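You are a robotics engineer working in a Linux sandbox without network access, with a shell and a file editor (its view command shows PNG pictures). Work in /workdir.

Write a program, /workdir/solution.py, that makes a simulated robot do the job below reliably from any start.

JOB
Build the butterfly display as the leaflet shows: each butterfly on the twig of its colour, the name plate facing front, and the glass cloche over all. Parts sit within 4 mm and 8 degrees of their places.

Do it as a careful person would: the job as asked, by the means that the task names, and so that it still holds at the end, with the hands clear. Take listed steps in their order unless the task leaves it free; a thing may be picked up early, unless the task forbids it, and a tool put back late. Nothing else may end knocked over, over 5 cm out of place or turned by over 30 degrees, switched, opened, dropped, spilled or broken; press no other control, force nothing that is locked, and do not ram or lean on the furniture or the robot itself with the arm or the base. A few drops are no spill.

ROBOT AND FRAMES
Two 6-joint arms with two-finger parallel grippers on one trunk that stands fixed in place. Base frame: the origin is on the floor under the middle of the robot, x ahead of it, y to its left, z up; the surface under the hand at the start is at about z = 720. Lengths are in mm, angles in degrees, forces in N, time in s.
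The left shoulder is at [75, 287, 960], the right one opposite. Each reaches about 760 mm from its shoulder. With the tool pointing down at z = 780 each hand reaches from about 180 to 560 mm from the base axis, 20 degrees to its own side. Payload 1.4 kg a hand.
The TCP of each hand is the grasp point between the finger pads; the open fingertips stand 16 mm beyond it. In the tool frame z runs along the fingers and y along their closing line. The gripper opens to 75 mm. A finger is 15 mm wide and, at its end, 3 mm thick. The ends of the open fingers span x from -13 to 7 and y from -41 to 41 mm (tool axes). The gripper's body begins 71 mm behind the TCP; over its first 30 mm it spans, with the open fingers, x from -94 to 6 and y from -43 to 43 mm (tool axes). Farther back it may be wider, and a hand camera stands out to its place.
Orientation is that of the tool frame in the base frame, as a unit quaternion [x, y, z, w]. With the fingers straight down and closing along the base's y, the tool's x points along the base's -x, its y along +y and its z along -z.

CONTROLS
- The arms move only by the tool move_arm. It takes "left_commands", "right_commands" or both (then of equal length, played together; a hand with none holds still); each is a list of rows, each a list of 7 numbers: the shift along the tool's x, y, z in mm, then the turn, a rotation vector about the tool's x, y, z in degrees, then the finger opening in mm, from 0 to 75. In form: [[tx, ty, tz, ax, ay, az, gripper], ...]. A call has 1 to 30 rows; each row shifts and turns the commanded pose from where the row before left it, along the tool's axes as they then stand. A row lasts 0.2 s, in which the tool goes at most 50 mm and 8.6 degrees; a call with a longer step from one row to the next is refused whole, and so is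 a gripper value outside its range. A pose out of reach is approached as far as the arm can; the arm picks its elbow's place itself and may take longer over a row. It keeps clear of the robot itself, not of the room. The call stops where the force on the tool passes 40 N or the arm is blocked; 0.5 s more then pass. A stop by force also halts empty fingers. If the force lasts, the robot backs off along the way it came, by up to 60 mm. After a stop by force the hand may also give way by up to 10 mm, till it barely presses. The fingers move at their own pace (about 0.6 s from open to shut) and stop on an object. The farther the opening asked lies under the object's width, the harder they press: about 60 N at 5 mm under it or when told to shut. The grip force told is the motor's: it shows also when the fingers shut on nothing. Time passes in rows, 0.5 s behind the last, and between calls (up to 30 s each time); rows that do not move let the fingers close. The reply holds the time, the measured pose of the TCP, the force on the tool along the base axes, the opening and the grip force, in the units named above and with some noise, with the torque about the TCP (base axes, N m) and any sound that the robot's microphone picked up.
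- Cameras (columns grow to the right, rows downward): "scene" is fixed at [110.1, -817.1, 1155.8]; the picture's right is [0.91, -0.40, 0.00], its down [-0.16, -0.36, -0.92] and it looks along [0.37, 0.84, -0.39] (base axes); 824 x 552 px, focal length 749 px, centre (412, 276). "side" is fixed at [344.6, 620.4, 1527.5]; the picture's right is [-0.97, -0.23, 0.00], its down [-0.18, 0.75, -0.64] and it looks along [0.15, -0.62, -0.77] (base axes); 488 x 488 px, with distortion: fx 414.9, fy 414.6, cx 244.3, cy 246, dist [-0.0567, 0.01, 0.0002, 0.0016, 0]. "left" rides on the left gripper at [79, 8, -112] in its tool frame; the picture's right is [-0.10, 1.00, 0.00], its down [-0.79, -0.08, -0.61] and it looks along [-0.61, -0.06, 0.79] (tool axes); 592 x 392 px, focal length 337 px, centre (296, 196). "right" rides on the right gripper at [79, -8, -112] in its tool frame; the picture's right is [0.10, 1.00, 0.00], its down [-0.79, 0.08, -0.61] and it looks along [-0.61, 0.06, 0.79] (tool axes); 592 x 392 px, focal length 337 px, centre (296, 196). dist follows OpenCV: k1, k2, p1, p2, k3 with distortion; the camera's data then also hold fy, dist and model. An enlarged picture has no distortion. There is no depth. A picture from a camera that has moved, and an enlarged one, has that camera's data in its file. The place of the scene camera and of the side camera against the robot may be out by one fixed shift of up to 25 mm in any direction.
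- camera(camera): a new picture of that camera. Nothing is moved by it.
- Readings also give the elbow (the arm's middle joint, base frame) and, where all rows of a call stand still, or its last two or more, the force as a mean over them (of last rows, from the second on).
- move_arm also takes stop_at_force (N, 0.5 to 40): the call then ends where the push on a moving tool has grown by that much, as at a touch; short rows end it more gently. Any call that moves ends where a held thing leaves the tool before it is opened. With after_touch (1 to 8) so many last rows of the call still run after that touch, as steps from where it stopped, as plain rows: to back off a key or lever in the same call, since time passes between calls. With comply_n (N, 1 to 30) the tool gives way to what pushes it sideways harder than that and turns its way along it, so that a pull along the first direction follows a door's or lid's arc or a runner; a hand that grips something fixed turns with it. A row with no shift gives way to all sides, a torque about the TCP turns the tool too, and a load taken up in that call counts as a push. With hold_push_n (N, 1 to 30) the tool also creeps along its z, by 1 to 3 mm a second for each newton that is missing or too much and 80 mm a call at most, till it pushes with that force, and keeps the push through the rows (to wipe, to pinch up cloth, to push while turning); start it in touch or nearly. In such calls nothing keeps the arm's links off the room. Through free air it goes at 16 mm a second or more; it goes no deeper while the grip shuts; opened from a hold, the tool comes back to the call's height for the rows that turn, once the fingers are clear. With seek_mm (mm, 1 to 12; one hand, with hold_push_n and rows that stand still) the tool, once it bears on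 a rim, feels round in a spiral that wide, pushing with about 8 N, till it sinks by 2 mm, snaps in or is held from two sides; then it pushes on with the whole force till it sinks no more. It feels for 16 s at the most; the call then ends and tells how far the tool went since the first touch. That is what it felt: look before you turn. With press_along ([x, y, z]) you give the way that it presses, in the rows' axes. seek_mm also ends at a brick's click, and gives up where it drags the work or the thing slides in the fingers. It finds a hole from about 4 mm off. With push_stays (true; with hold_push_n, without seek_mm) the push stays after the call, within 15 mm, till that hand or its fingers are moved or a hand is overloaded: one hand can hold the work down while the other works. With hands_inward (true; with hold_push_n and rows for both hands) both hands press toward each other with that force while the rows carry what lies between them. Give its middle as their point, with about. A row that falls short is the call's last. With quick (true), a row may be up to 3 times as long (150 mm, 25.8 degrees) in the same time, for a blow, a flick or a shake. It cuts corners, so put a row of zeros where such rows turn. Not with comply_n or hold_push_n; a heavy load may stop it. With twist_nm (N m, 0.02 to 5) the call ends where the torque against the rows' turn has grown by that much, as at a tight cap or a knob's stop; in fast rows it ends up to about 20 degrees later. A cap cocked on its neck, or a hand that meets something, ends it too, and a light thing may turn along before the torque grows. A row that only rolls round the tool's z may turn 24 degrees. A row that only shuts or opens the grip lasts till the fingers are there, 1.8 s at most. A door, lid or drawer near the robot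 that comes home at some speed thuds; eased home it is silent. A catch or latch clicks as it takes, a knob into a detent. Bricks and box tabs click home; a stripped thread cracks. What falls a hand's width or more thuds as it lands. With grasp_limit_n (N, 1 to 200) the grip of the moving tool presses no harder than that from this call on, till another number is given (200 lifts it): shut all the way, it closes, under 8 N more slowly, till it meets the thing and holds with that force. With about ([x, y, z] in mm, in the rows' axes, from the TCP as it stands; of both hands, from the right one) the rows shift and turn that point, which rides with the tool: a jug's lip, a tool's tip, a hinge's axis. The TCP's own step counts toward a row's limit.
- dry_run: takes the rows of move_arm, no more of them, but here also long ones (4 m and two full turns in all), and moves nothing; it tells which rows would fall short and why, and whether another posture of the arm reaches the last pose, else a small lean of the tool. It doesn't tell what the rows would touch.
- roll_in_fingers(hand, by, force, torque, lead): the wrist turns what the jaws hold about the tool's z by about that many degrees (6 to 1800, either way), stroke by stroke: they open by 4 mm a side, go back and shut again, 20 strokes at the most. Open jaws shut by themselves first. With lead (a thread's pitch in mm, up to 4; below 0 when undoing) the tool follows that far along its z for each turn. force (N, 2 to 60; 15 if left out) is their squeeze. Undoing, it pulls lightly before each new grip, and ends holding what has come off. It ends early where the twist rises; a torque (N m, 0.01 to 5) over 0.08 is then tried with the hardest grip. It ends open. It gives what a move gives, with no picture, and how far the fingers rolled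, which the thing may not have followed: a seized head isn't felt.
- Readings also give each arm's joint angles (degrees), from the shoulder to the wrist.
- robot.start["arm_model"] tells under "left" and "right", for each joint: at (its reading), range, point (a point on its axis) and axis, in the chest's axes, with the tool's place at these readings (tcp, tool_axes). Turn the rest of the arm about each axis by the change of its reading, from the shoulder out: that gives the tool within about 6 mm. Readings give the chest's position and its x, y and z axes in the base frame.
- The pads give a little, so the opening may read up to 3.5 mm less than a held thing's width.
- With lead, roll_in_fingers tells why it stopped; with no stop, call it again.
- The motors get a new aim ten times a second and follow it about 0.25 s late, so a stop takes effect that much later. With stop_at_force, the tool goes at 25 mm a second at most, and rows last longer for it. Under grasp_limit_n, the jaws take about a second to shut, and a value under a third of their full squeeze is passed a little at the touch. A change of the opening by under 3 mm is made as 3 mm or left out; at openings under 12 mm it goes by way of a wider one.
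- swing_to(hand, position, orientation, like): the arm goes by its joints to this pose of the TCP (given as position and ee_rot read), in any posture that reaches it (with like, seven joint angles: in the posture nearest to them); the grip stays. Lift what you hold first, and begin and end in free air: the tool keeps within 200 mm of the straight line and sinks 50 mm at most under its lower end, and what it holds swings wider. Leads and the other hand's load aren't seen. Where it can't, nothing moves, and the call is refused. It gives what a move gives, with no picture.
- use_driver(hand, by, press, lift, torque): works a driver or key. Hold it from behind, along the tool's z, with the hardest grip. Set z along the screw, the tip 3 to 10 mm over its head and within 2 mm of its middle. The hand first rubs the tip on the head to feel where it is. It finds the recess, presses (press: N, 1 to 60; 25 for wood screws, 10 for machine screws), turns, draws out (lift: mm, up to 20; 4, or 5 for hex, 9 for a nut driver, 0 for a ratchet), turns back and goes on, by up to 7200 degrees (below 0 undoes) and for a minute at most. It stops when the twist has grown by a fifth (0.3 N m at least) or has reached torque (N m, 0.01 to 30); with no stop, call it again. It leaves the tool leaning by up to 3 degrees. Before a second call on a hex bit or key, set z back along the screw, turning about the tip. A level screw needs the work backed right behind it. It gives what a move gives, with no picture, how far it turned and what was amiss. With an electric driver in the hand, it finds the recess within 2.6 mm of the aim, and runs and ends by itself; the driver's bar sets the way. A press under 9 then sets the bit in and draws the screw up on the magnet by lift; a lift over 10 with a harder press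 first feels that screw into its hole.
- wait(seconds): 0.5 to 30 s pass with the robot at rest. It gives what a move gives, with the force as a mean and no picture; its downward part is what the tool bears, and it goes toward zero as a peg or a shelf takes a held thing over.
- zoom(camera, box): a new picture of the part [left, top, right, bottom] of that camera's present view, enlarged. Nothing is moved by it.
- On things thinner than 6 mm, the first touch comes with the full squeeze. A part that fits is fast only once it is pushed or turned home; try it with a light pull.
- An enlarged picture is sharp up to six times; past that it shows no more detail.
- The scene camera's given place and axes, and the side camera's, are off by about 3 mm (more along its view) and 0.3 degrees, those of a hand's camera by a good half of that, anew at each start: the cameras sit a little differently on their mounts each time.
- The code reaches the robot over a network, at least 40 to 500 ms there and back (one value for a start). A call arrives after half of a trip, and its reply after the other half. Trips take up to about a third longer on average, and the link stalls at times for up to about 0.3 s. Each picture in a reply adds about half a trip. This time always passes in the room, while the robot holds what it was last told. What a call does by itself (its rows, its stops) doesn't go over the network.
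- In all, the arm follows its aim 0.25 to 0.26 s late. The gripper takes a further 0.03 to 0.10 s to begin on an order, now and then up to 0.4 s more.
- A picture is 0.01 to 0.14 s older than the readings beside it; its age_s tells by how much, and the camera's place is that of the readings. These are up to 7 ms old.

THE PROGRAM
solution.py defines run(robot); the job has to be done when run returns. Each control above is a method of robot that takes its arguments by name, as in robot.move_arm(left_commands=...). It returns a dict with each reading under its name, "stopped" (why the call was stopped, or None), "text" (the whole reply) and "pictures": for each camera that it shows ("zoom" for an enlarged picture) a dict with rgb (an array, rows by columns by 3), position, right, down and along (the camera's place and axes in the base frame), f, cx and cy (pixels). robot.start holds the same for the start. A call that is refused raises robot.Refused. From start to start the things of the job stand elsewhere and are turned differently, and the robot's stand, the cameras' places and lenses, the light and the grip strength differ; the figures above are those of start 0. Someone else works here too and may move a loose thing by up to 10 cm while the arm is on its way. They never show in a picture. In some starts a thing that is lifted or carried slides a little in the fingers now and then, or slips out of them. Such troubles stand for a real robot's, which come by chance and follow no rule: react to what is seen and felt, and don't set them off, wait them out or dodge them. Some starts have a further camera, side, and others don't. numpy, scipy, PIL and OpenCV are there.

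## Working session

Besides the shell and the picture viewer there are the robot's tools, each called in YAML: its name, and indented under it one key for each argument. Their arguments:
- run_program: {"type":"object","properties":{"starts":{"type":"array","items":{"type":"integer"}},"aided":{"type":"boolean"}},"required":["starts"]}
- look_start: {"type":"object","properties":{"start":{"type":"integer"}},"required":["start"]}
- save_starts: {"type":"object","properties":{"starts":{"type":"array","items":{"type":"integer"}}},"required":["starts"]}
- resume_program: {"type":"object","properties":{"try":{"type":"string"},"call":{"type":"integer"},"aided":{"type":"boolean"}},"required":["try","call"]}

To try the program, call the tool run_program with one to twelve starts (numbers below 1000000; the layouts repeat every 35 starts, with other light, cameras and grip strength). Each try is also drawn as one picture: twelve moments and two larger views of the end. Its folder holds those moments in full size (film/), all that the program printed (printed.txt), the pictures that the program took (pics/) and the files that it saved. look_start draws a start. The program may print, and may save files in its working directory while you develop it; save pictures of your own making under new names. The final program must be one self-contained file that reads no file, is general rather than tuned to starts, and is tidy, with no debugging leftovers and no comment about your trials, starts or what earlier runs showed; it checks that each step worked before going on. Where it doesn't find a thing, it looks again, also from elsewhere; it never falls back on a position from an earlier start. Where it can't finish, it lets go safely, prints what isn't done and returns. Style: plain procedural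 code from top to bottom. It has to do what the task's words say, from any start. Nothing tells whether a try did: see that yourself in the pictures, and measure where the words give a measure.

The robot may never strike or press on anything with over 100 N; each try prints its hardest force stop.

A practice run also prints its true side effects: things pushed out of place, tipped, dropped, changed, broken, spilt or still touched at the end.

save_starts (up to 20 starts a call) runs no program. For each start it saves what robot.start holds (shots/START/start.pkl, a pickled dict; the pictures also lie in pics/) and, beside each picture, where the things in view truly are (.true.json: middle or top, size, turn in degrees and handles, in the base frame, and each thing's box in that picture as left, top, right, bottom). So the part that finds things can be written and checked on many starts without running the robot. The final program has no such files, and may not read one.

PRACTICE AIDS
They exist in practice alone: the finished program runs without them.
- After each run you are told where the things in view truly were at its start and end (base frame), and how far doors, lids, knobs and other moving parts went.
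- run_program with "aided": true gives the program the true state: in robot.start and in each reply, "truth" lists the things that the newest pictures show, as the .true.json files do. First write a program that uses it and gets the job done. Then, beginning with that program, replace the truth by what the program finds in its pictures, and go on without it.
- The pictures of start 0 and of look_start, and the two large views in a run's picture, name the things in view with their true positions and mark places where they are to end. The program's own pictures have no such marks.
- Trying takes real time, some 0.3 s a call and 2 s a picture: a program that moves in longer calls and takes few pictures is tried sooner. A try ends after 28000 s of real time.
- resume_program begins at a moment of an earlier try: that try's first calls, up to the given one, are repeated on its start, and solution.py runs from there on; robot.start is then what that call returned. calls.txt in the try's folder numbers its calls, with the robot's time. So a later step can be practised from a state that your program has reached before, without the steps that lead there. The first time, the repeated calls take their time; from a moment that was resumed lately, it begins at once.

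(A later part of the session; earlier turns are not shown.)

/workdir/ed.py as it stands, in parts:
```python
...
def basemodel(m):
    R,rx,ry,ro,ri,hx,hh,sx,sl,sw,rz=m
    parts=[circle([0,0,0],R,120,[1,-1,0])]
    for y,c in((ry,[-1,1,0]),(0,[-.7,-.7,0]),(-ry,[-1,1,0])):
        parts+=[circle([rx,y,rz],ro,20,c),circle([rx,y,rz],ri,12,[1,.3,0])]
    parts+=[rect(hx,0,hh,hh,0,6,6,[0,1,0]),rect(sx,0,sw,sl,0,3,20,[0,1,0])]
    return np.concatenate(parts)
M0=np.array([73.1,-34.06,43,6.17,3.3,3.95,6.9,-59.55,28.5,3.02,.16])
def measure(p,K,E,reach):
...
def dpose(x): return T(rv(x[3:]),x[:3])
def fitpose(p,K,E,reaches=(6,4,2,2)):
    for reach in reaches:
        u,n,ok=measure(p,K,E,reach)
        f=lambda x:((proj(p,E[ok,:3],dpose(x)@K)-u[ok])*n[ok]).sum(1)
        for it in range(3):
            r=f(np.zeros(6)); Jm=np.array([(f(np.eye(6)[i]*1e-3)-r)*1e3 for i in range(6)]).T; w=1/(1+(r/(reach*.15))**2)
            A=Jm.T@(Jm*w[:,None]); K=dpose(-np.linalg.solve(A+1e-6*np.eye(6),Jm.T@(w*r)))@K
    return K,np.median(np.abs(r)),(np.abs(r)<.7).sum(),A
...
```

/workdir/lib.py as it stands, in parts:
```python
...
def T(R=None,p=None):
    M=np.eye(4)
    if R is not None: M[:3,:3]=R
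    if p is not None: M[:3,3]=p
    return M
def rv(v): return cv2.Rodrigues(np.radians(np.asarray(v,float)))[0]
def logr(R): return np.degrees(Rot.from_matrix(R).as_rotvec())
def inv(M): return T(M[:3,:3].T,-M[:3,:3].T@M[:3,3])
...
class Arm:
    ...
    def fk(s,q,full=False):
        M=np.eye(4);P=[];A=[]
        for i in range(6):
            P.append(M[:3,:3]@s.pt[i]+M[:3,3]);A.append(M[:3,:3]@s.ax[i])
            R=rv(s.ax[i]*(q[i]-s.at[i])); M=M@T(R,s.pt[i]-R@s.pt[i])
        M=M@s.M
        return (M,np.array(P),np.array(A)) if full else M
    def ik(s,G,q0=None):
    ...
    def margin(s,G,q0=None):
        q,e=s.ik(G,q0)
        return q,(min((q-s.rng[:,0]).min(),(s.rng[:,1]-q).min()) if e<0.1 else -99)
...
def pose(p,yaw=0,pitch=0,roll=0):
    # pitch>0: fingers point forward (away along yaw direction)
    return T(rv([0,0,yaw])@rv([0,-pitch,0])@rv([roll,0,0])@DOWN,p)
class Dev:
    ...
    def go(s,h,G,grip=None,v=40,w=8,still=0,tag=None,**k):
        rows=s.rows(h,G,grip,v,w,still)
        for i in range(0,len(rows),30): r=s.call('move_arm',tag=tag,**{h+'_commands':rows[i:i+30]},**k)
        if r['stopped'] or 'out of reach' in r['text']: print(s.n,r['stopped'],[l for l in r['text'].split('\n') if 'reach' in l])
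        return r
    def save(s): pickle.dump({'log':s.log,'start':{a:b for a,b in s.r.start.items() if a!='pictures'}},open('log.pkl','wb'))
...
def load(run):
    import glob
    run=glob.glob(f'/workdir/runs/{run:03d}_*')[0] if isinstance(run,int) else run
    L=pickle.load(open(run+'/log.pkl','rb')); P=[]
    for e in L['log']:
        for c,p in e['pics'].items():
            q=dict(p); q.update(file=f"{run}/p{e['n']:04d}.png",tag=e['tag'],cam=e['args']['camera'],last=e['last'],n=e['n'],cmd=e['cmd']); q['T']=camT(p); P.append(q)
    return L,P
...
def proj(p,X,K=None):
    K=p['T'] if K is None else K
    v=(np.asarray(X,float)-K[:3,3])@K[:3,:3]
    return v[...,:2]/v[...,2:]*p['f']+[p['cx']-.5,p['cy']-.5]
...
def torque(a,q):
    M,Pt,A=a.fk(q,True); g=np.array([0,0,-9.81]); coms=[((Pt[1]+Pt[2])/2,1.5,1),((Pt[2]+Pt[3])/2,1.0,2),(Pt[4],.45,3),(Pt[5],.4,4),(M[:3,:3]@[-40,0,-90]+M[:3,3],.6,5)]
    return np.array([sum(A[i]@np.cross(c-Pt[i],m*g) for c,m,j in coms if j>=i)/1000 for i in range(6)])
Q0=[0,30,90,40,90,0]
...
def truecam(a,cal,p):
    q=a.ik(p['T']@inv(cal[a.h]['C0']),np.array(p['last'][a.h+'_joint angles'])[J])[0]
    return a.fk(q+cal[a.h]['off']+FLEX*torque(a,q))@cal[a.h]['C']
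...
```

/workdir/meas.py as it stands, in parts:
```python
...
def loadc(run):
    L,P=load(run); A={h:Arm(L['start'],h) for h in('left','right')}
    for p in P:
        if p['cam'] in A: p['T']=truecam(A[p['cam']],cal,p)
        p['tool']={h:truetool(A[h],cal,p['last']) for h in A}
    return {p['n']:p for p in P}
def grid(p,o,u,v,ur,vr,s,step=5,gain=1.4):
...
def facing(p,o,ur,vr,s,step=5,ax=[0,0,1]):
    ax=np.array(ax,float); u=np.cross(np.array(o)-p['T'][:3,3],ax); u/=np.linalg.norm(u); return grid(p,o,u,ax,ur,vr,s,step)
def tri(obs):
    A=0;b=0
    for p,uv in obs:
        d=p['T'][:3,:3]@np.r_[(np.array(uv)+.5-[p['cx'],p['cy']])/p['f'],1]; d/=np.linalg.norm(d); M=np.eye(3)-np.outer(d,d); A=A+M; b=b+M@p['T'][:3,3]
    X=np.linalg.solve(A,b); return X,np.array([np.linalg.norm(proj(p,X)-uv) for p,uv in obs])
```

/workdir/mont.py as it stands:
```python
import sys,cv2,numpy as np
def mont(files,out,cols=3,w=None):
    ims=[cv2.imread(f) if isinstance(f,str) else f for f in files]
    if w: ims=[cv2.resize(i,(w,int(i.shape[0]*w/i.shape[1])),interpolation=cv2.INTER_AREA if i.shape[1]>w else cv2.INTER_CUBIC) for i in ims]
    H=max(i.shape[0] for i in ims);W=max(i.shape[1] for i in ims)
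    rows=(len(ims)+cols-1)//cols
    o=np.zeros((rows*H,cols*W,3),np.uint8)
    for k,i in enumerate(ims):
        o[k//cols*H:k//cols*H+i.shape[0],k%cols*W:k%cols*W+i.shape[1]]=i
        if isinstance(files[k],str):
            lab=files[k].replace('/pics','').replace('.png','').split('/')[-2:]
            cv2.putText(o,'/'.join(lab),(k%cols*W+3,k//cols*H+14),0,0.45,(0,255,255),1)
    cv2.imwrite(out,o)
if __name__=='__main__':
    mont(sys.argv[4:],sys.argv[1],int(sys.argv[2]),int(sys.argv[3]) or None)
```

View /workdir/v/a.png

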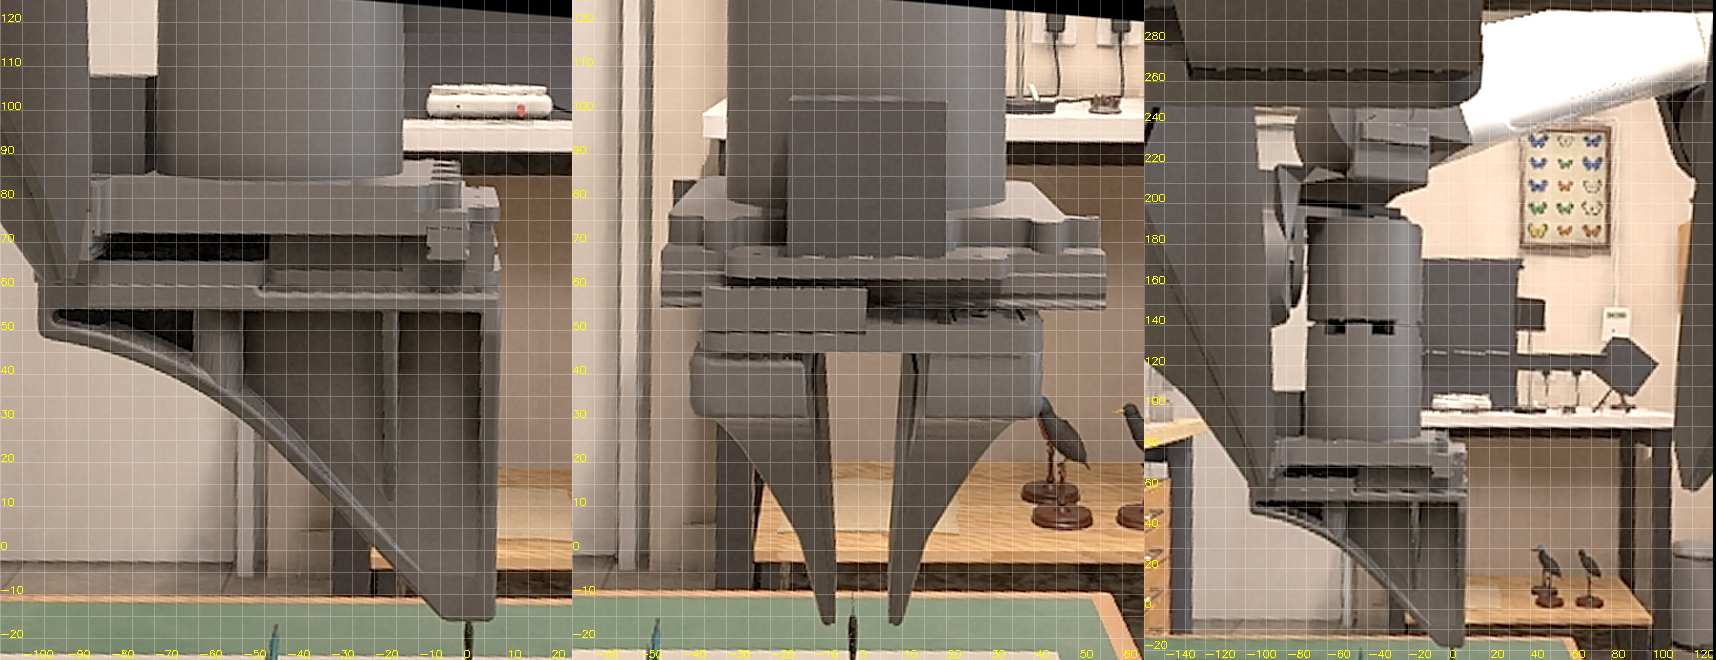

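View /workdir/v/b.png

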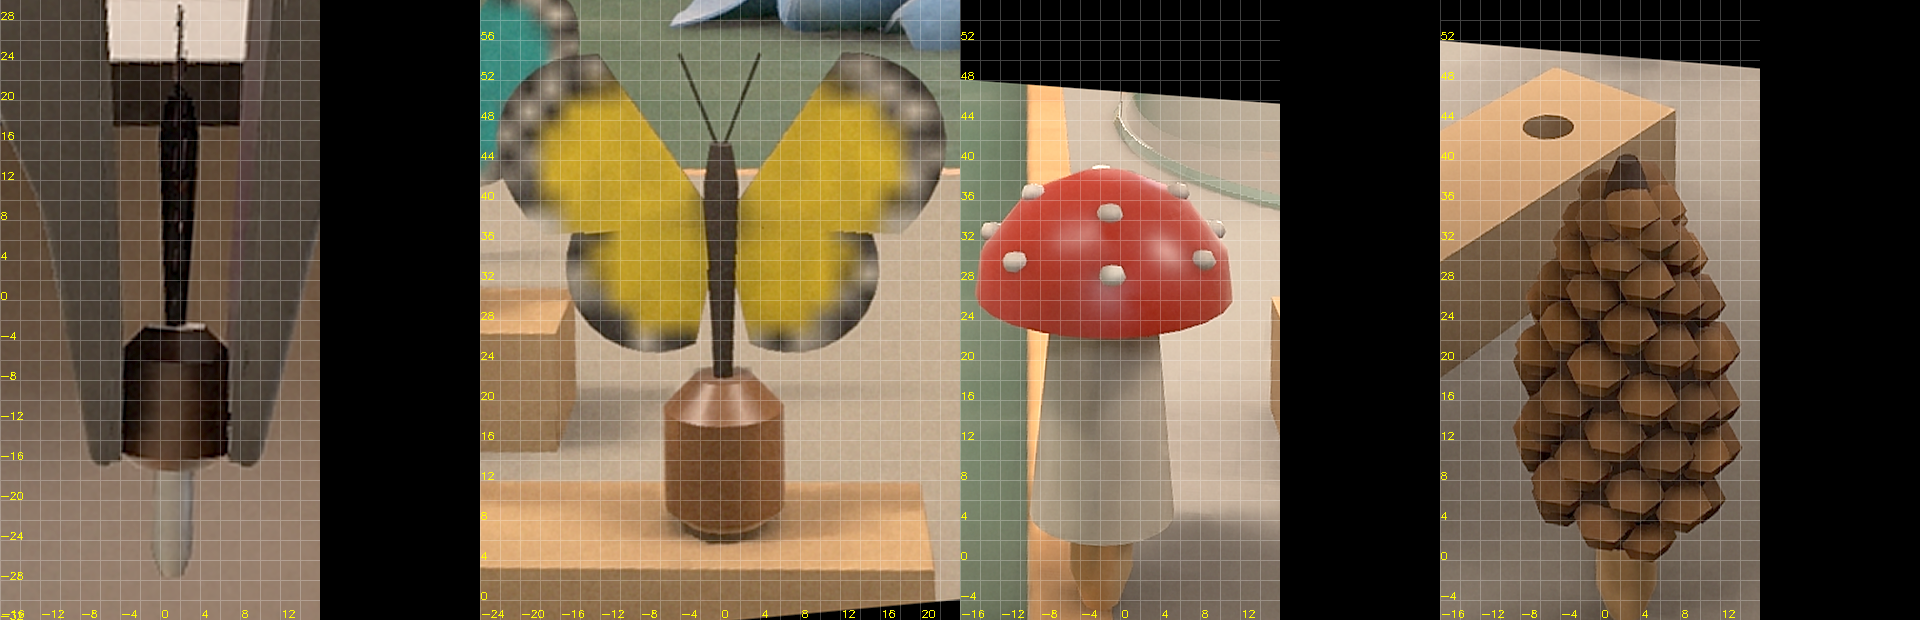

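View /workdir/v/c.png

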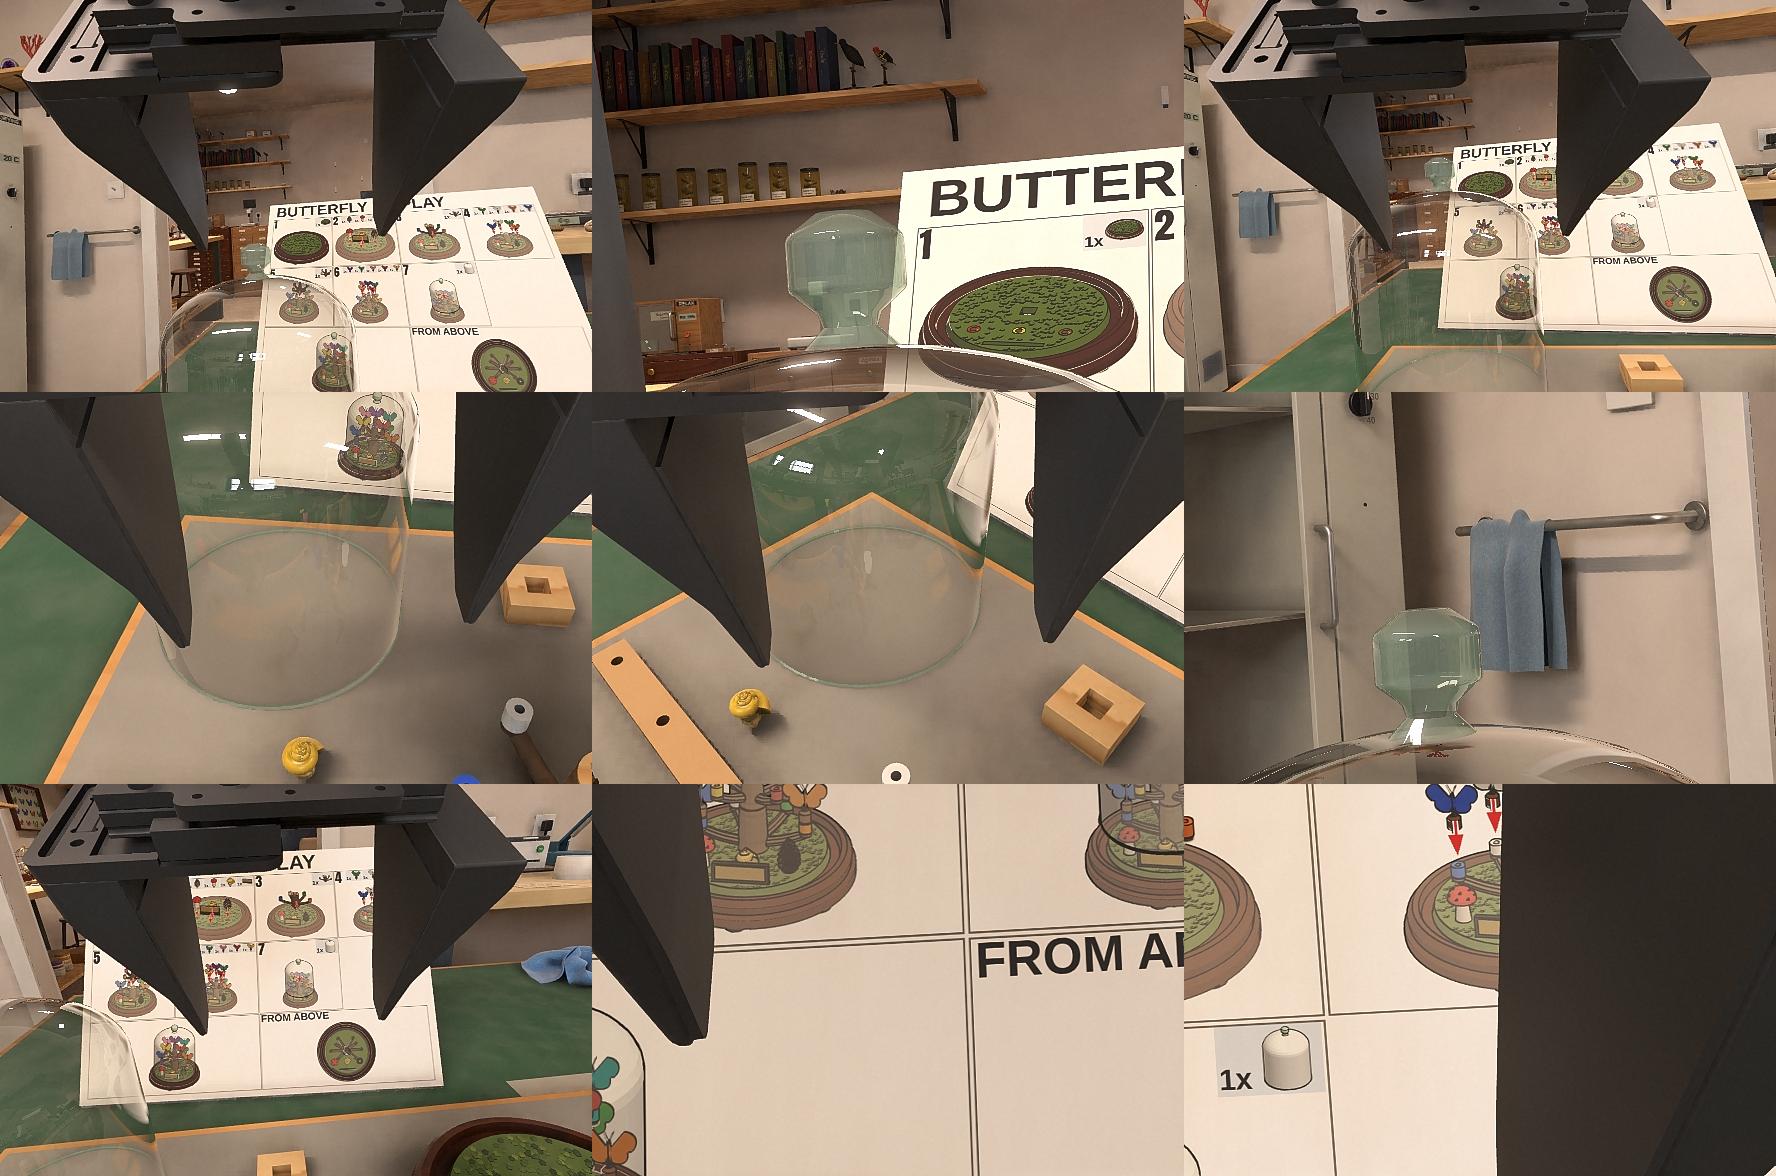

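```bash
cd /workdir
cat > plan.py <<'E'
from lib import *
def calposes(d,h,base,n,seed):
    rng=np.random.default_rng(seed); out=[]; sg=1 if h=='left' else -1
    az0=np.degrees(np.arctan2(base[1]-300*sg,base[0]-60))
    while len(out)<n:
        G=d.look(h,base,rng.uniform(170,620),az0+rng.uniform(-80,80),rng.uniform(-25,55),rng.uniform(60,170),rng.uniform(-45,45))
        q,m=d.arm[h].margin(G,[0,30,90,40,90,0]); p=G[:3,3]; c=(G@[80,0,-120,1])[:3];b=(G@[-95,0,-55,1])[:3]
        if m<6 or min(p[2],c[2],b[2])<835 or p[0]>base[0]+30 or p[0]<240 or c[0]<190: continue
        if h=='left' and min(np.hypot(x[0]-base[0]-70,x[1]-base[1]-345) for x in(p,c,b))<190: continue
        if h=='right' and p[1]>base[1]+80: continue
        if out and min(np.abs(q-o[0])[:5].max() for o in out)<11: continue
        out.append((q,G))
    seq=[out.pop(0)]
    while out:
        i=np.argmin([np.linalg.norm(G[:3,3]-seq[-1][1][:3,3])+3*np.linalg.norm(logr(G[:3,:3].T@seq[-1][1][:3,:3])) for q,G in out]); seq.append(out.pop(i))
    return [G for q,G in seq]
E
cat > solution.py <<'E'
import sys; sys.path.insert(0,'/workdir')
from lib import *
from plan import *
def run(robot):
    d=Dev(robot)
    B=[t for t in robot.start['truth'] if 'base' in t['name']][0]['centre']; B=[B[0],B[1],765]
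    d.go('left',pose([260,400,1000],0,10))
    for h in ('right','left'):
        for G in calposes(d,h,B,45,1):
            d.go(h,G,still=1); dist=np.linalg.norm(G[:3,3]-B)+130; d.shot(h,B,max(1,dist/210),tag='calz'+h)
        if h=='right': d.go(h,pose([300,-400,980],0,10))
    d.save()
E
```

```text
(no output)
```

run_program:
  starts: [0]
  aided: true

```text
start 0: the program ran to its end; ended at 212 s after 182 calls; force stops 0; side effects: none; picture: runs/009_start0/film.png
truly, at the start (base frame, mm): round cloche base middle [496.0, -50.0, 747.0], turned -90.0 degrees; lower branch middle [428.0, 141.0, 765.0], turned -90.0 degrees; blue butterfly middle [474.0, -310.0, 763.0], turned -90.0 degrees; orange butterfly middle [549.0, -340.0, 763.0], turned -90.0 degrees; white butterfly middle [399.0, -354.0, 763.0], turned -90.0 degrees; green butterfly middle [550.0, -190.0, 763.0], turned -90.0 degrees; upper branch middle [336.0, 126.0, 764.0], turned -72.0 degrees; yellow butterfly middle [399.0, -429.0, 763.0], turned -90.0 degrees; red butterfly middle [550.0, -265.0, 763.0], turned -90.0 degrees; pink butterfly middle [399.0, -279.0, 763.0], turned -90.0 degrees; teal butterfly middle [474.0, -385.0, 763.0], turned -90.0 degrees; purple butterfly middle [475.0, -235.0, 763.0], turned -90.0 degrees; snail shell middle [435.0, 267.0, 744.0], turned -57.0 degrees; toadstool middle [363.0, 394.0, 750.0], turned -180.0 degrees; fir cone middle [348.0, 285.0, 751.0], turned 143.0 degrees; butterfly name plate middle [356.0, -49.0, 748.0], turned -90.0 degrees
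truly, at the end (base frame, mm): round cloche base middle [496.0, -50.0, 747.0], turned -90.0 degrees; lower branch middle [428.0, 141.0, 765.0], turned -90.0 degrees; blue butterfly middle [474.0, -310.0, 763.0], turned -90.0 degrees; orange butterfly middle [549.0, -340.0, 763.0], turned -90.0 degrees; white butterfly middle [399.0, -354.0, 763.0], turned -90.0 degrees; green butterfly middle [550.0, -190.0, 763.0], turned -90.0 degrees; upper branch middle [336.0, 126.0, 764.0], turned -72.0 degrees; yellow butterfly middle [399.0, -429.0, 763.0], turned -90.0 degrees; red butterfly middle [550.0, -265.0, 763.0], turned -90.0 degrees; pink butterfly middle [399.0, -279.0, 763.0], turned -90.0 degrees; teal butterfly middle [474.0, -385.0, 763.0], turned -90.0 degrees; purple butterfly middle [475.0, -235.0, 763.0], turned -90.0 degrees; snail shell middle [435.0, 267.0, 744.0], turned -57.0 degrees; toadstool middle [363.0, 394.0, 750.0], turned -180.0 degrees; fir cone middle [348.0, 285.0, 751.0], turned 143.0 degrees; butterfly name plate middle [356.0, -49.0, 748.0], turned -90.0 degrees
```

```bash
cd /workdir; cat > kin.py <<'E'
from ed import *
from scipy.optimize import least_squares
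cal=pickle.load(open('cal0.pkl','rb')); E=basemodel(M0); D={h:[] for h in('left','right')}
import os
if not os.path.exists('kin.pkl'):
  for run in(6,9):
    L,P=load(run)
    for h in D:
        a=Arm(L['start'],h); qp=a.at; hist={}; sg=np.zeros(6)
        for p in P:
            if p['tag']!='calz'+h: continue
            K,e,n,A=fitpose(p,inv(cal['B'])@truecam(a,cal,p),E,(16,10,6,4,2,2)); q=a.ik(p['T']@inv(cal[h]['C0']),Q0)[0]
            if n>170: D[h].append(dict(q=q,dq=q-qp,K=K,A=A,tq=torque(a,q),qc=a.ik(p['cmd'][h],q)[0]))
            qp=q
  pickle.dump(D,open('kin.pkl','wb'))
D=pickle.load(open('kin.pkl','rb')); L,P=load(6)
for h in D:
    a=Arm(L['start'],h); Z=D[h]; C=cal[h]['C0']; print(h,len(Z),np.min([z['q'] for z in Z],0),np.max([z['q'] for z in Z],0),np.min([z['tq'] for z in Z],0))
    W=[np.linalg.cholesky(np.linalg.inv(np.linalg.inv(z['A'])*.3**2+np.diag([.3,.3,.3,.05,.05,.05])**2)).T for z in Z]
    def res(x,mode,raw=False):
        out=[]
        for z,w in zip(Z,W):
            q=z['q']; dq=x[4:10]+x[16:22]*z['tq']
            if 'b' in mode: dq=dq+x[22:28]*np.sign(z['dq'])
            if 'g' in mode: dq=dq+x[28:34]*np.tanh(z['tq']/.1)
            if 's' in mode: dq=dq+x[34:40]*(q-Q0)/50
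            if 'c' in mode: dq=dq+x[40:46]*np.sin(np.radians(q))+x[46:52]*np.cos(np.radians(q))
            Em=inv(T(rv([x[52],x[53],x[3]]),np.array([496,-50,765])+x[:3]))@a.fk(q+dq)@C@dpose(x[10:16])@inv(z['K']); e=np.r_[Em[:3,3],logr(Em[:3,:3])]
            out.append(e if raw else w@e)
        return np.array(out) if raw else np.r_[np.ravel(out),x[10:13]/1.5,x[13:16]/.2,x[:4]*[1,1,.2,2],x[16:52]*1.,x[52:]*30]
    for mode in('','b','bg','bs','bc'):
        r=least_squares(res,np.zeros(54),args=(mode,),loss='soft_l1',max_nfev=8); e=res(r.x,mode,True); x=r.x
        print(mode,'cost %.0f'%r.cost,'rms',e.std(0),'base',x[:4],'\n   off',x[4:10],'cam',x[10:16],'flex',x[16:22],'\n  ',*[v for v in x[22:52].reshape(-1,6) if np.abs(v).max()>1e-3])
E
time python3 kin.py
```

```text
left 66 [ -21.3   -42.05   25.33  -44.48   46.46 -100.47] [ 64.24  70.65 157.28  78.28 138.    76.16] [ 0.    0.02  3.91  0.34 -0.41 -0.02]
 cost 2376 rms [2.06 2.17 3.69 0.29 0.3  0.3 ] base [-0.   -0.01 -0.   -0.05] 
   off [-0.13  0.01  0.03  0.05 -0.16  0.11] cam [ 0.    0.01 -0.   -0.06  0.   -0.14] flex [-0.    0.02  0.13  0.05 -0.   -0.  ] 
  
b cost 1159 rms [1.54 1.27 2.52 0.19 0.24 0.2 ] base [-0.01 -0.04 -0.04 -0.05] 
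   off [-0.46 -0.05  0.03  0.25 -0.62  0.08] cam [ 0.03  0.06 -0.02 -0.2   0.   -0.18] flex [-0.    0.04  0.08  0.19  0.02 -0.  ] 
   [-0.11 -0.06  0.    0.04 -0.02 -0.02]
bg cost 1114 rms [1.45 1.21 2.5  0.2  0.23 0.2 ] base [-0.02 -0.04 -0.04 -0.05] 
   off [-0.46 -0.03  0.02  0.21 -0.62  0.08] cam [ 0.03  0.05 -0.02 -0.21  0.   -0.18] flex [ 0.    0.04  0.05  0.18  0.01 -0.  ] 
   [-0.11 -0.07  0.    0.03 -0.02 -0.03] [-0.   -0.01  0.02  0.21  0.05 -0.01]
bs cost 1145 rms [1.63 1.2  2.51 0.2  0.23 0.21] base [-0.01 -0.03 -0.04 -0.05] 
   off [-0.38 -0.03  0.03  0.24 -0.64  0.08] cam [ 0.03  0.06 -0.02 -0.21 -0.02 -0.18] flex [ 0.    0.03  0.09  0.2   0.03 -0.  ] 
   [-0.09 -0.05 -0.    0.04 -0.01 -0.01] [-0.14  0.04 -0.07 -0.05 -0.05 -0.03]
bc cost 873 rms [1.22 1.07 2.09 0.17 0.17 0.16] base [-0.01 -0.03 -0.04 -0.03] 
   off [-0.33 -0.03  0.03  0.23 -0.49  0.04] cam [ 0.02  0.06 -0.02 -0.17  0.01 -0.1 ] flex [ 0.    0.03  0.06  0.19  0.02 -0.  ] 
   [-0.11 -0.04  0.01  0.04 -0.03 -0.02] [-0.12  0.03  0.05  0.08 -0.45 -0.01] [-0.31  0.01  0.04  0.15  0.03  0.03]
right 66 [ -38.82  -33.82   37.72  -48.18   38.32 -110.52] [ 53.93  63.33 159.53  81.03 131.94  81.76] [ 0.    0.97  3.59 -0.14 -0.32 -0.01]
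 cost 276 rms [0.44 0.81 0.31 0.09 0.09 0.11] base [ 0.9   0.63 -2.5  -0.39] 
   off [-0.4  -0.51  0.66 -1.11 -1.06  0.27] cam [ 0.95 -0.31 -0.87 -0.17  0.11 -0.34] flex [-0.    0.05 -0.01  0.37  0.42  0.44] 
  
b cost 219 rms [0.35 0.58 0.26 0.09 0.09 0.08] base [ 0.91  0.62 -2.38 -0.34] 
   off [-0.39 -0.2   0.36 -1.01 -1.07  0.29] cam [ 0.81  0.05 -1.43 -0.2   0.14 -0.37] flex [-0.    0.04  0.01  0.27  0.33  0.05] 
   [-0.11 -0.01 -0.   -0.01 -0.06 -0.01]
bg cost 186 rms [0.39 0.46 0.28 0.08 0.09 0.07] base [ 0.9   0.63 -1.52 -0.43] 
   off [-0.41 -0.17  0.28 -1.24 -1.05  0.49] cam [ 0.7   0.33 -1.91 -0.21  0.21 -0.48] flex [-0.    0.04 -0.01  0.24 -0.22  0.01] 
   [-0.1  -0.02 -0.   -0.01 -0.02 -0.01] [ 0.   -0.15  0.26  0.23  0.17  0.07]
bs cost 230 rms [0.39 0.53 0.39 0.09 0.09 0.06] base [ 0.69  0.51 -0.68 -0.38] 
   off [-0.43 -0.5   0.07 -0.69 -1.09  0.46] cam [ 0.56  0.19 -1.35 -0.19  0.22 -0.48] flex [0.   0.05 0.07 0.19 0.27 0.01] 
   [-0.09 -0.04 -0.01  0.01 -0.03 -0.01] [ 0.04  0.13 -0.04 -0.21 -0.12 -0.04]
bc cost 227 rms [0.42 0.55 0.38 0.08 0.1  0.06] base [ 0.73  0.5  -0.61 -0.38] 
   off [-0.22 -0.38  0.05 -0.65 -1.22  0.48] cam [ 0.59  0.18 -1.25 -0.18  0.22 -0.51] flex [0.   0.05 0.04 0.29 0.2  0.01] 
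   [-0.1  -0.05 -0.03  0.01 -0.03 -0.01] [-0.03  0.02  0.21 -0.24  0.14 -0.04] [-0.21 -0.31  0.01  0.05  0.2  -0.02]
real	0m57.849s
user	0m58.713s
sys	0m0.676s
```

```bash
cd /workdir; cat >> lib.py <<'E'
def gn(f,x,it=5,c=2.):
    x=np.array(x,float)
    for k in range(it):
        r=f(x); Jm=np.array([(f(x+np.eye(len(x))[i]*1e-3)-r)*1e3 for i in range(len(x))]).T; w=1/(1+(r/c)**2) if k>1 else np.ones(len(r))
        x=x-np.linalg.solve(Jm.T@(Jm*w[:,None])+1e-9*np.eye(len(x)),Jm.T@(w*r))
    return x,np.log1p((f(x)/c)**2).sum()*c*c
E
sed -i "s/r=least_squares(res,np.zeros(54),args=(mode,),loss='soft_l1',max_nfev=8); e=res(r.x,mode,True); x=r.x/x,cost=gn(lambda x:res(x,mode),np.zeros(54),4); e=res(x,mode,True)/; s/%r.cost/%cost/; s/for mode in('','b','bg','bs','bc')/for mode in('b','bg','bs')/; s/; print(h,len(Z).*$//" kin.py; time python3 kin.py
```

```text
b cost 349 rms [0.43 0.54 0.19 0.04 0.05 0.08] base [-2.89  1.34 -3.02  0.24] 
   off [-1.04  0.41 -0.32  1.16 -1.79  0.31] cam [ 0.02  1.06 -0.46 -0.07  0.08  0.06] flex [ 0.    0.04  0.02  0.36  1.08 -0.1 ] 
   [-0.09 -0.01  0.    0.01 -0.01 -0.02]
bg cost 323 rms [0.42 0.54 0.18 0.03 0.04 0.08] base [-2.92  1.37 -3.07  0.23] 
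   off [-1.04  0.24 -0.28  1.13 -1.77  0.3 ] cam [ 0.02  1.03 -0.42 -0.08  0.07  0.06] flex [ 0.    0.04  0.02  0.36  0.73 -0.  ] 
   [-0.09 -0.01  0.    0.01 -0.01 -0.02] [ 0.    0.16  0.    0.02  0.09 -0.01]
bs cost 333 rms [0.42 0.55 0.18 0.04 0.05 0.07] base [-2.76  1.32 -2.99  0.25] 
   off [-1.12  0.22 -0.3   1.25 -1.79  0.32] cam [ 0.05  0.87 -0.15 -0.07  0.07  0.05] flex [0.   0.06 0.02 0.27 0.91 0.64] 
   [-0.09 -0.01  0.01  0.01 -0.02 -0.01] [ 0.1  -0.07  0.02 -0.04 -0.05  0.01]
b cost 344 rms [0.34 0.5  0.27 0.07 0.08 0.06] base [ 0.58  0.51 -5.31 -0.39] 
   off [-0.4  -0.01  0.33 -1.14 -1.07 -0.  ] cam [ 1.59 -0.21 -0.85 -0.17 -0.07 -0.12] flex [0.   0.04 0.03 0.4  0.9  0.66] 
   [-0.1  -0.01 -0.   -0.   -0.03 -0.01]
bg cost 276 rms [0.27 0.45 0.24 0.06 0.07 0.06] base [ 0.28  0.36 -5.77 -0.4 ] 
   off [-0.39  0.    0.47 -1.28 -1.04  0.02] cam [ 1.55 -0.17 -0.87 -0.17 -0.06 -0.11] flex [0.   0.04 0.01 0.36 0.43 0.02] 
   [-0.1  -0.01 -0.    0.   -0.02 -0.01] [ 0.   -0.    0.    0.13  0.14  0.16]
bs cost 334 rms [0.33 0.51 0.27 0.07 0.08 0.05] base [ 0.7   0.56 -5.   -0.39] 
   off [-0.42 -0.36  0.33 -1.06 -1.06 -0.  ] cam [ 1.58 -0.24 -0.72 -0.17 -0.06 -0.11] flex [0.   0.08 0.02 0.36 0.95 0.28] 
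   [-0.1  -0.01 -0.   -0.   -0.03 -0.01] [ 0.03 -0.19  0.02 -0.03  0.04 -0.02]
real	0m19.602s
user	0m18.739s
sys	0m0.145s
```

```bash
cd /workdir; cat > kin2.py <<'E'
from ed import *
import copy
cal=pickle.load(open('cal0.pkl','rb')); D=pickle.load(open('kin.pkl','rb')); L,P=load(6)
for h in D:
    a=Arm(L['start'],h); Z=D[h]; C=cal[h]['C0']; Q=np.array([z['q'] for z in Z]); TQ=np.array([z['tq'] for z in Z]); S=np.sign([z['dq'] for z in Z]); K=np.array([inv(z['K']) for z in Z])
    W=np.array([np.linalg.cholesky(np.linalg.inv(np.linalg.inv(z['A'])*.3**2+np.diag([.3,.3,.2,.03,.03,.03])**2)).T for z in Z])
    def res(x,mode,raw=False):
        dq=x[4:10]+x[16:22]*TQ+x[22:28]*S+x[28:34]*np.tanh(TQ/.05); M=np.eye(4)
        for i in range(6):
            R=Rot.from_rotvec(np.radians(Q[:,i]+dq[:,i]-a.at[i])[:,None]*a.ax[i]).as_matrix(); X=np.tile(np.eye(4),(len(Z),1,1)); X[:,:3,:3]=R; X[:,:3,3]=a.pt[i]-R@a.pt[i]
            M=M@X
            if 'l' in mode and i in(1,2,3): M=M@T(None,x[34+i]*(a.pt[i+1]-a.pt[i])/np.linalg.norm(a.pt[i+1]-a.pt[i]))
        t='t' in mode
        Em=inv(T(rv([t*x[38],t*x[39],x[3]]),np.array([496,-50,761])+x[:3]))@M@a.M@C@dpose(x[10:16])@K; e=np.c_[Em[:,:3,3],logr(Em[:,:3,:3])]
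        return e if raw else np.r_[(W@e[...,None]).ravel(),x[10:13]/1.5,x[13:16]/.3,x[:4]*[.1,.1,.1,10],x[16:]*1.]
    for mode in('','l','t','lt'):
        x,cost=gn(lambda x:res(x,mode),np.zeros(40),6); e=res(x,mode,True)
        print(h,mode,'cost %.0f'%cost,'rms',e.std(0),'base',x[:4],'\n   off',x[4:10],'cam',x[10:16],'flex',x[16:22],'\n  ',*x[22:].reshape(-1,6))
E
python3 kin2.py
```

```text
left  cost 910 rms [0.57 0.67 0.63 0.12 0.08 0.13] base [ 0.07  1.34  5.53 -0.  ] 
   off [-1.06 -0.31 -0.52  1.16 -1.46 -0.11] cam [-0.58  1.12 -0.85 -0.17  0.12  0.17] flex [ 0.    0.03  0.02  0.35 -0.08  0.01] 
   [-0.1  -0.02 -0.01  0.01 -0.01 -0.03] [ 0.    0.52 -0.   -0.    0.08 -0.1 ] [0. 0. 0. 0. 0. 0.]
left l cost 906 rms [0.57 0.66 0.62 0.12 0.08 0.13] base [ 0.25  1.26  4.87 -0.  ] 
   off [-1.07 -0.3  -0.5   1.11 -1.47 -0.11] cam [-0.6   1.1  -0.79 -0.17  0.12  0.17] flex [ 0.    0.04  0.03  0.36 -0.07  0.01] 
   [-0.1  -0.02 -0.    0.02 -0.01 -0.03] [ 0.    0.47  0.   -0.    0.08 -0.1 ] [ 0.   -0.34  0.32  0.21  0.    0.  ]
left t cost 354 rms [0.43 0.56 0.16 0.03 0.04 0.08] base [-4.66 -0.19  0.55  0.  ] 
   off [-0.81  0.21 -0.24  1.15 -1.78  0.31] cam [ 0.    1.01 -0.46 -0.07  0.07  0.05] flex [ 0.    0.04  0.02  0.36  0.87 -0.  ] 
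   [-0.1  -0.01  0.    0.   -0.01 -0.01] [0.   0.17 0.   0.   0.07 0.01] [ 0.    0.    0.    0.   -0.12  0.88]
left lt cost 345 rms [0.42 0.56 0.16 0.03 0.04 0.08] base [-4.44 -0.33 -0.26  0.  ] 
   off [-0.81  0.2  -0.2   1.11 -1.78  0.31] cam [ 0.01  0.97 -0.34 -0.07  0.07  0.05] flex [ 0.    0.05  0.03  0.37  0.88 -0.  ] 
   [-0.1  -0.01  0.    0.01 -0.01 -0.01] [0.   0.13 0.   0.   0.07 0.01] [ 0.   -0.27  0.35  0.32 -0.11  0.89]
right  cost 658 rms [0.35 0.57 0.39 0.12 0.1  0.09] base [ 2.08  2.64  3.13 -0.  ] 
   off [-0.17 -0.16  0.28 -1.17 -0.91 -0.19] cam [ 1.77 -0.14 -1.37 -0.26 -0.08 -0.23] flex [ 0.    0.03  0.01  0.27 -0.36 -0.01] 
   [-0.1  -0.02 -0.01 -0.01 -0.03 -0.01] [ 0.    0.   -0.    0.06  0.11  0.08] [0. 0. 0. 0. 0. 0.]
right l cost 657 rms [0.36 0.56 0.38 0.12 0.1  0.09] base [ 1.86  2.46  3.62 -0.  ] 
   off [-0.17 -0.07  0.19 -1.14 -0.91 -0.19] cam [ 1.76 -0.08 -1.45 -0.26 -0.08 -0.22] flex [ 0.    0.02  0.01  0.25 -0.34 -0.01] 
   [-0.1  -0.02 -0.01 -0.01 -0.02 -0.  ] [ 0.   -0.    0.    0.07  0.11  0.08] [ 0.    0.06 -0.24 -0.52  0.    0.  ]
right t cost 337 rms [0.29 0.46 0.23 0.06 0.07 0.06] base [-1.53  3.46 -1.99 -0.  ] 
   off [ 0.02  0.01  0.44 -1.26 -1.06  0.09] cam [ 1.42 -0.23 -0.74 -0.16 -0.03 -0.15] flex [0.   0.04 0.02 0.38 0.6  0.01] 
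   [-0.1  -0.01  0.    0.   -0.02 -0.01] [ 0.    0.   -0.    0.11  0.1   0.08] [0.   0.   0.   0.   0.01 0.75]
right lt cost 333 rms [0.3  0.47 0.23 0.06 0.08 0.05] base [-1.48  3.45 -1.92 -0.  ] 
   off [ 0.01  0.13  0.32 -1.26 -1.05  0.08] cam [ 1.42 -0.27 -0.64 -0.16 -0.03 -0.15] flex [0.   0.04 0.03 0.35 0.65 0.01] 
   [-0.1  -0.01 -0.    0.   -0.02 -0.01] [ 0.    0.   -0.    0.11  0.1   0.07] [ 0.    0.04  0.03 -0.57  0.    0.76]
```

```bash
cd /workdir; cat > t.py <<'E'
from meas import *
import ed
from ed import *
def bm(m):
    E=basemodel(m[:11]); E[:120,2]+=m[11]; E[216:240,2]+=m[12]; E[:120,0]+=m[13]; return E
Z=[]
for run in(6,9):
    for p in loadc(run).values():
        if 'calz' in p['tag']:
            p['K'],e,n,A=fitpose(p,inv(cal['B'])@p['T'],basemodel(M0),(16,10,6,4,2,2))
            if n>180: Z.append(p)
m=np.r_[M0,0,0,0]
for rnd in range(3):
    E=bm(m);A=0;b=0
    for p in Z:
        p['K'],p['e'],_,_=fitpose(p,p['K'],E,(2,2)); u,n,ok=measure(p,p['K'],E,2)
        f=lambda x:((proj(p,bm(m+x[6:])[ok,:3],dpose(x[:6])@p['K'])-u[ok])*n[ok]).sum(1)
        r=f(np.zeros(20)); Jm=np.array([(f(np.eye(20)[i]*1e-3)-r)*1e3 for i in range(20)]).T; w=1/np.sqrt(1+(r/.3)**2); Jm*=w[:,None]; r=r*w
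        Q=Jm[:,6:]-Jm[:,:6]@np.linalg.lstsq(Jm[:,:6],Jm[:,6:],rcond=None)[0]; A=A+Q.T@Q; b=b+Q.T@r
    A[2,2]+=1e9; A[13,13]+=1e9; m-=np.linalg.solve(A,b); print(m,len(Z),np.median([p['e'] for p in Z]))
# ortho views at tray level in the base frame
for p in Z: p['T']=p['K']
low=sorted(Z,key=lambda p:p['K'][2,3]/np.linalg.norm(p['K'][:3,3]))[:4]
mont([facing(p,[0,0,0],(-110,110),(-45,15),7,5) for p in low[:3]],'v/a.png',1); print([p['K'][:3,3] for p in low])
E
python3 t.py
```

```text
[ 73.12 -34.05  43.     6.16   3.27   4.     6.88 -59.55  28.5    3.01   0.14   0.02  -0.07   0.  ] 132 0.11486195105982966
[ 73.12 -34.04  43.     6.16   3.26   4.03   6.88 -59.54  28.49   3.     0.14   0.03  -0.09   0.  ] 132 0.11378043527177047
[ 73.12 -34.03  43.     6.16   3.26   4.04   6.88 -59.54  28.49   3.     0.14   0.03  -0.1    0.  ] 132 0.11114739703286948
[array([-247.15,  319.75,   95.77]), array([-261.47,  106.34,   71.06]), array([-238.37,  231.05,   90.51]), array([-180.69, -213.93,   80.77])]
```

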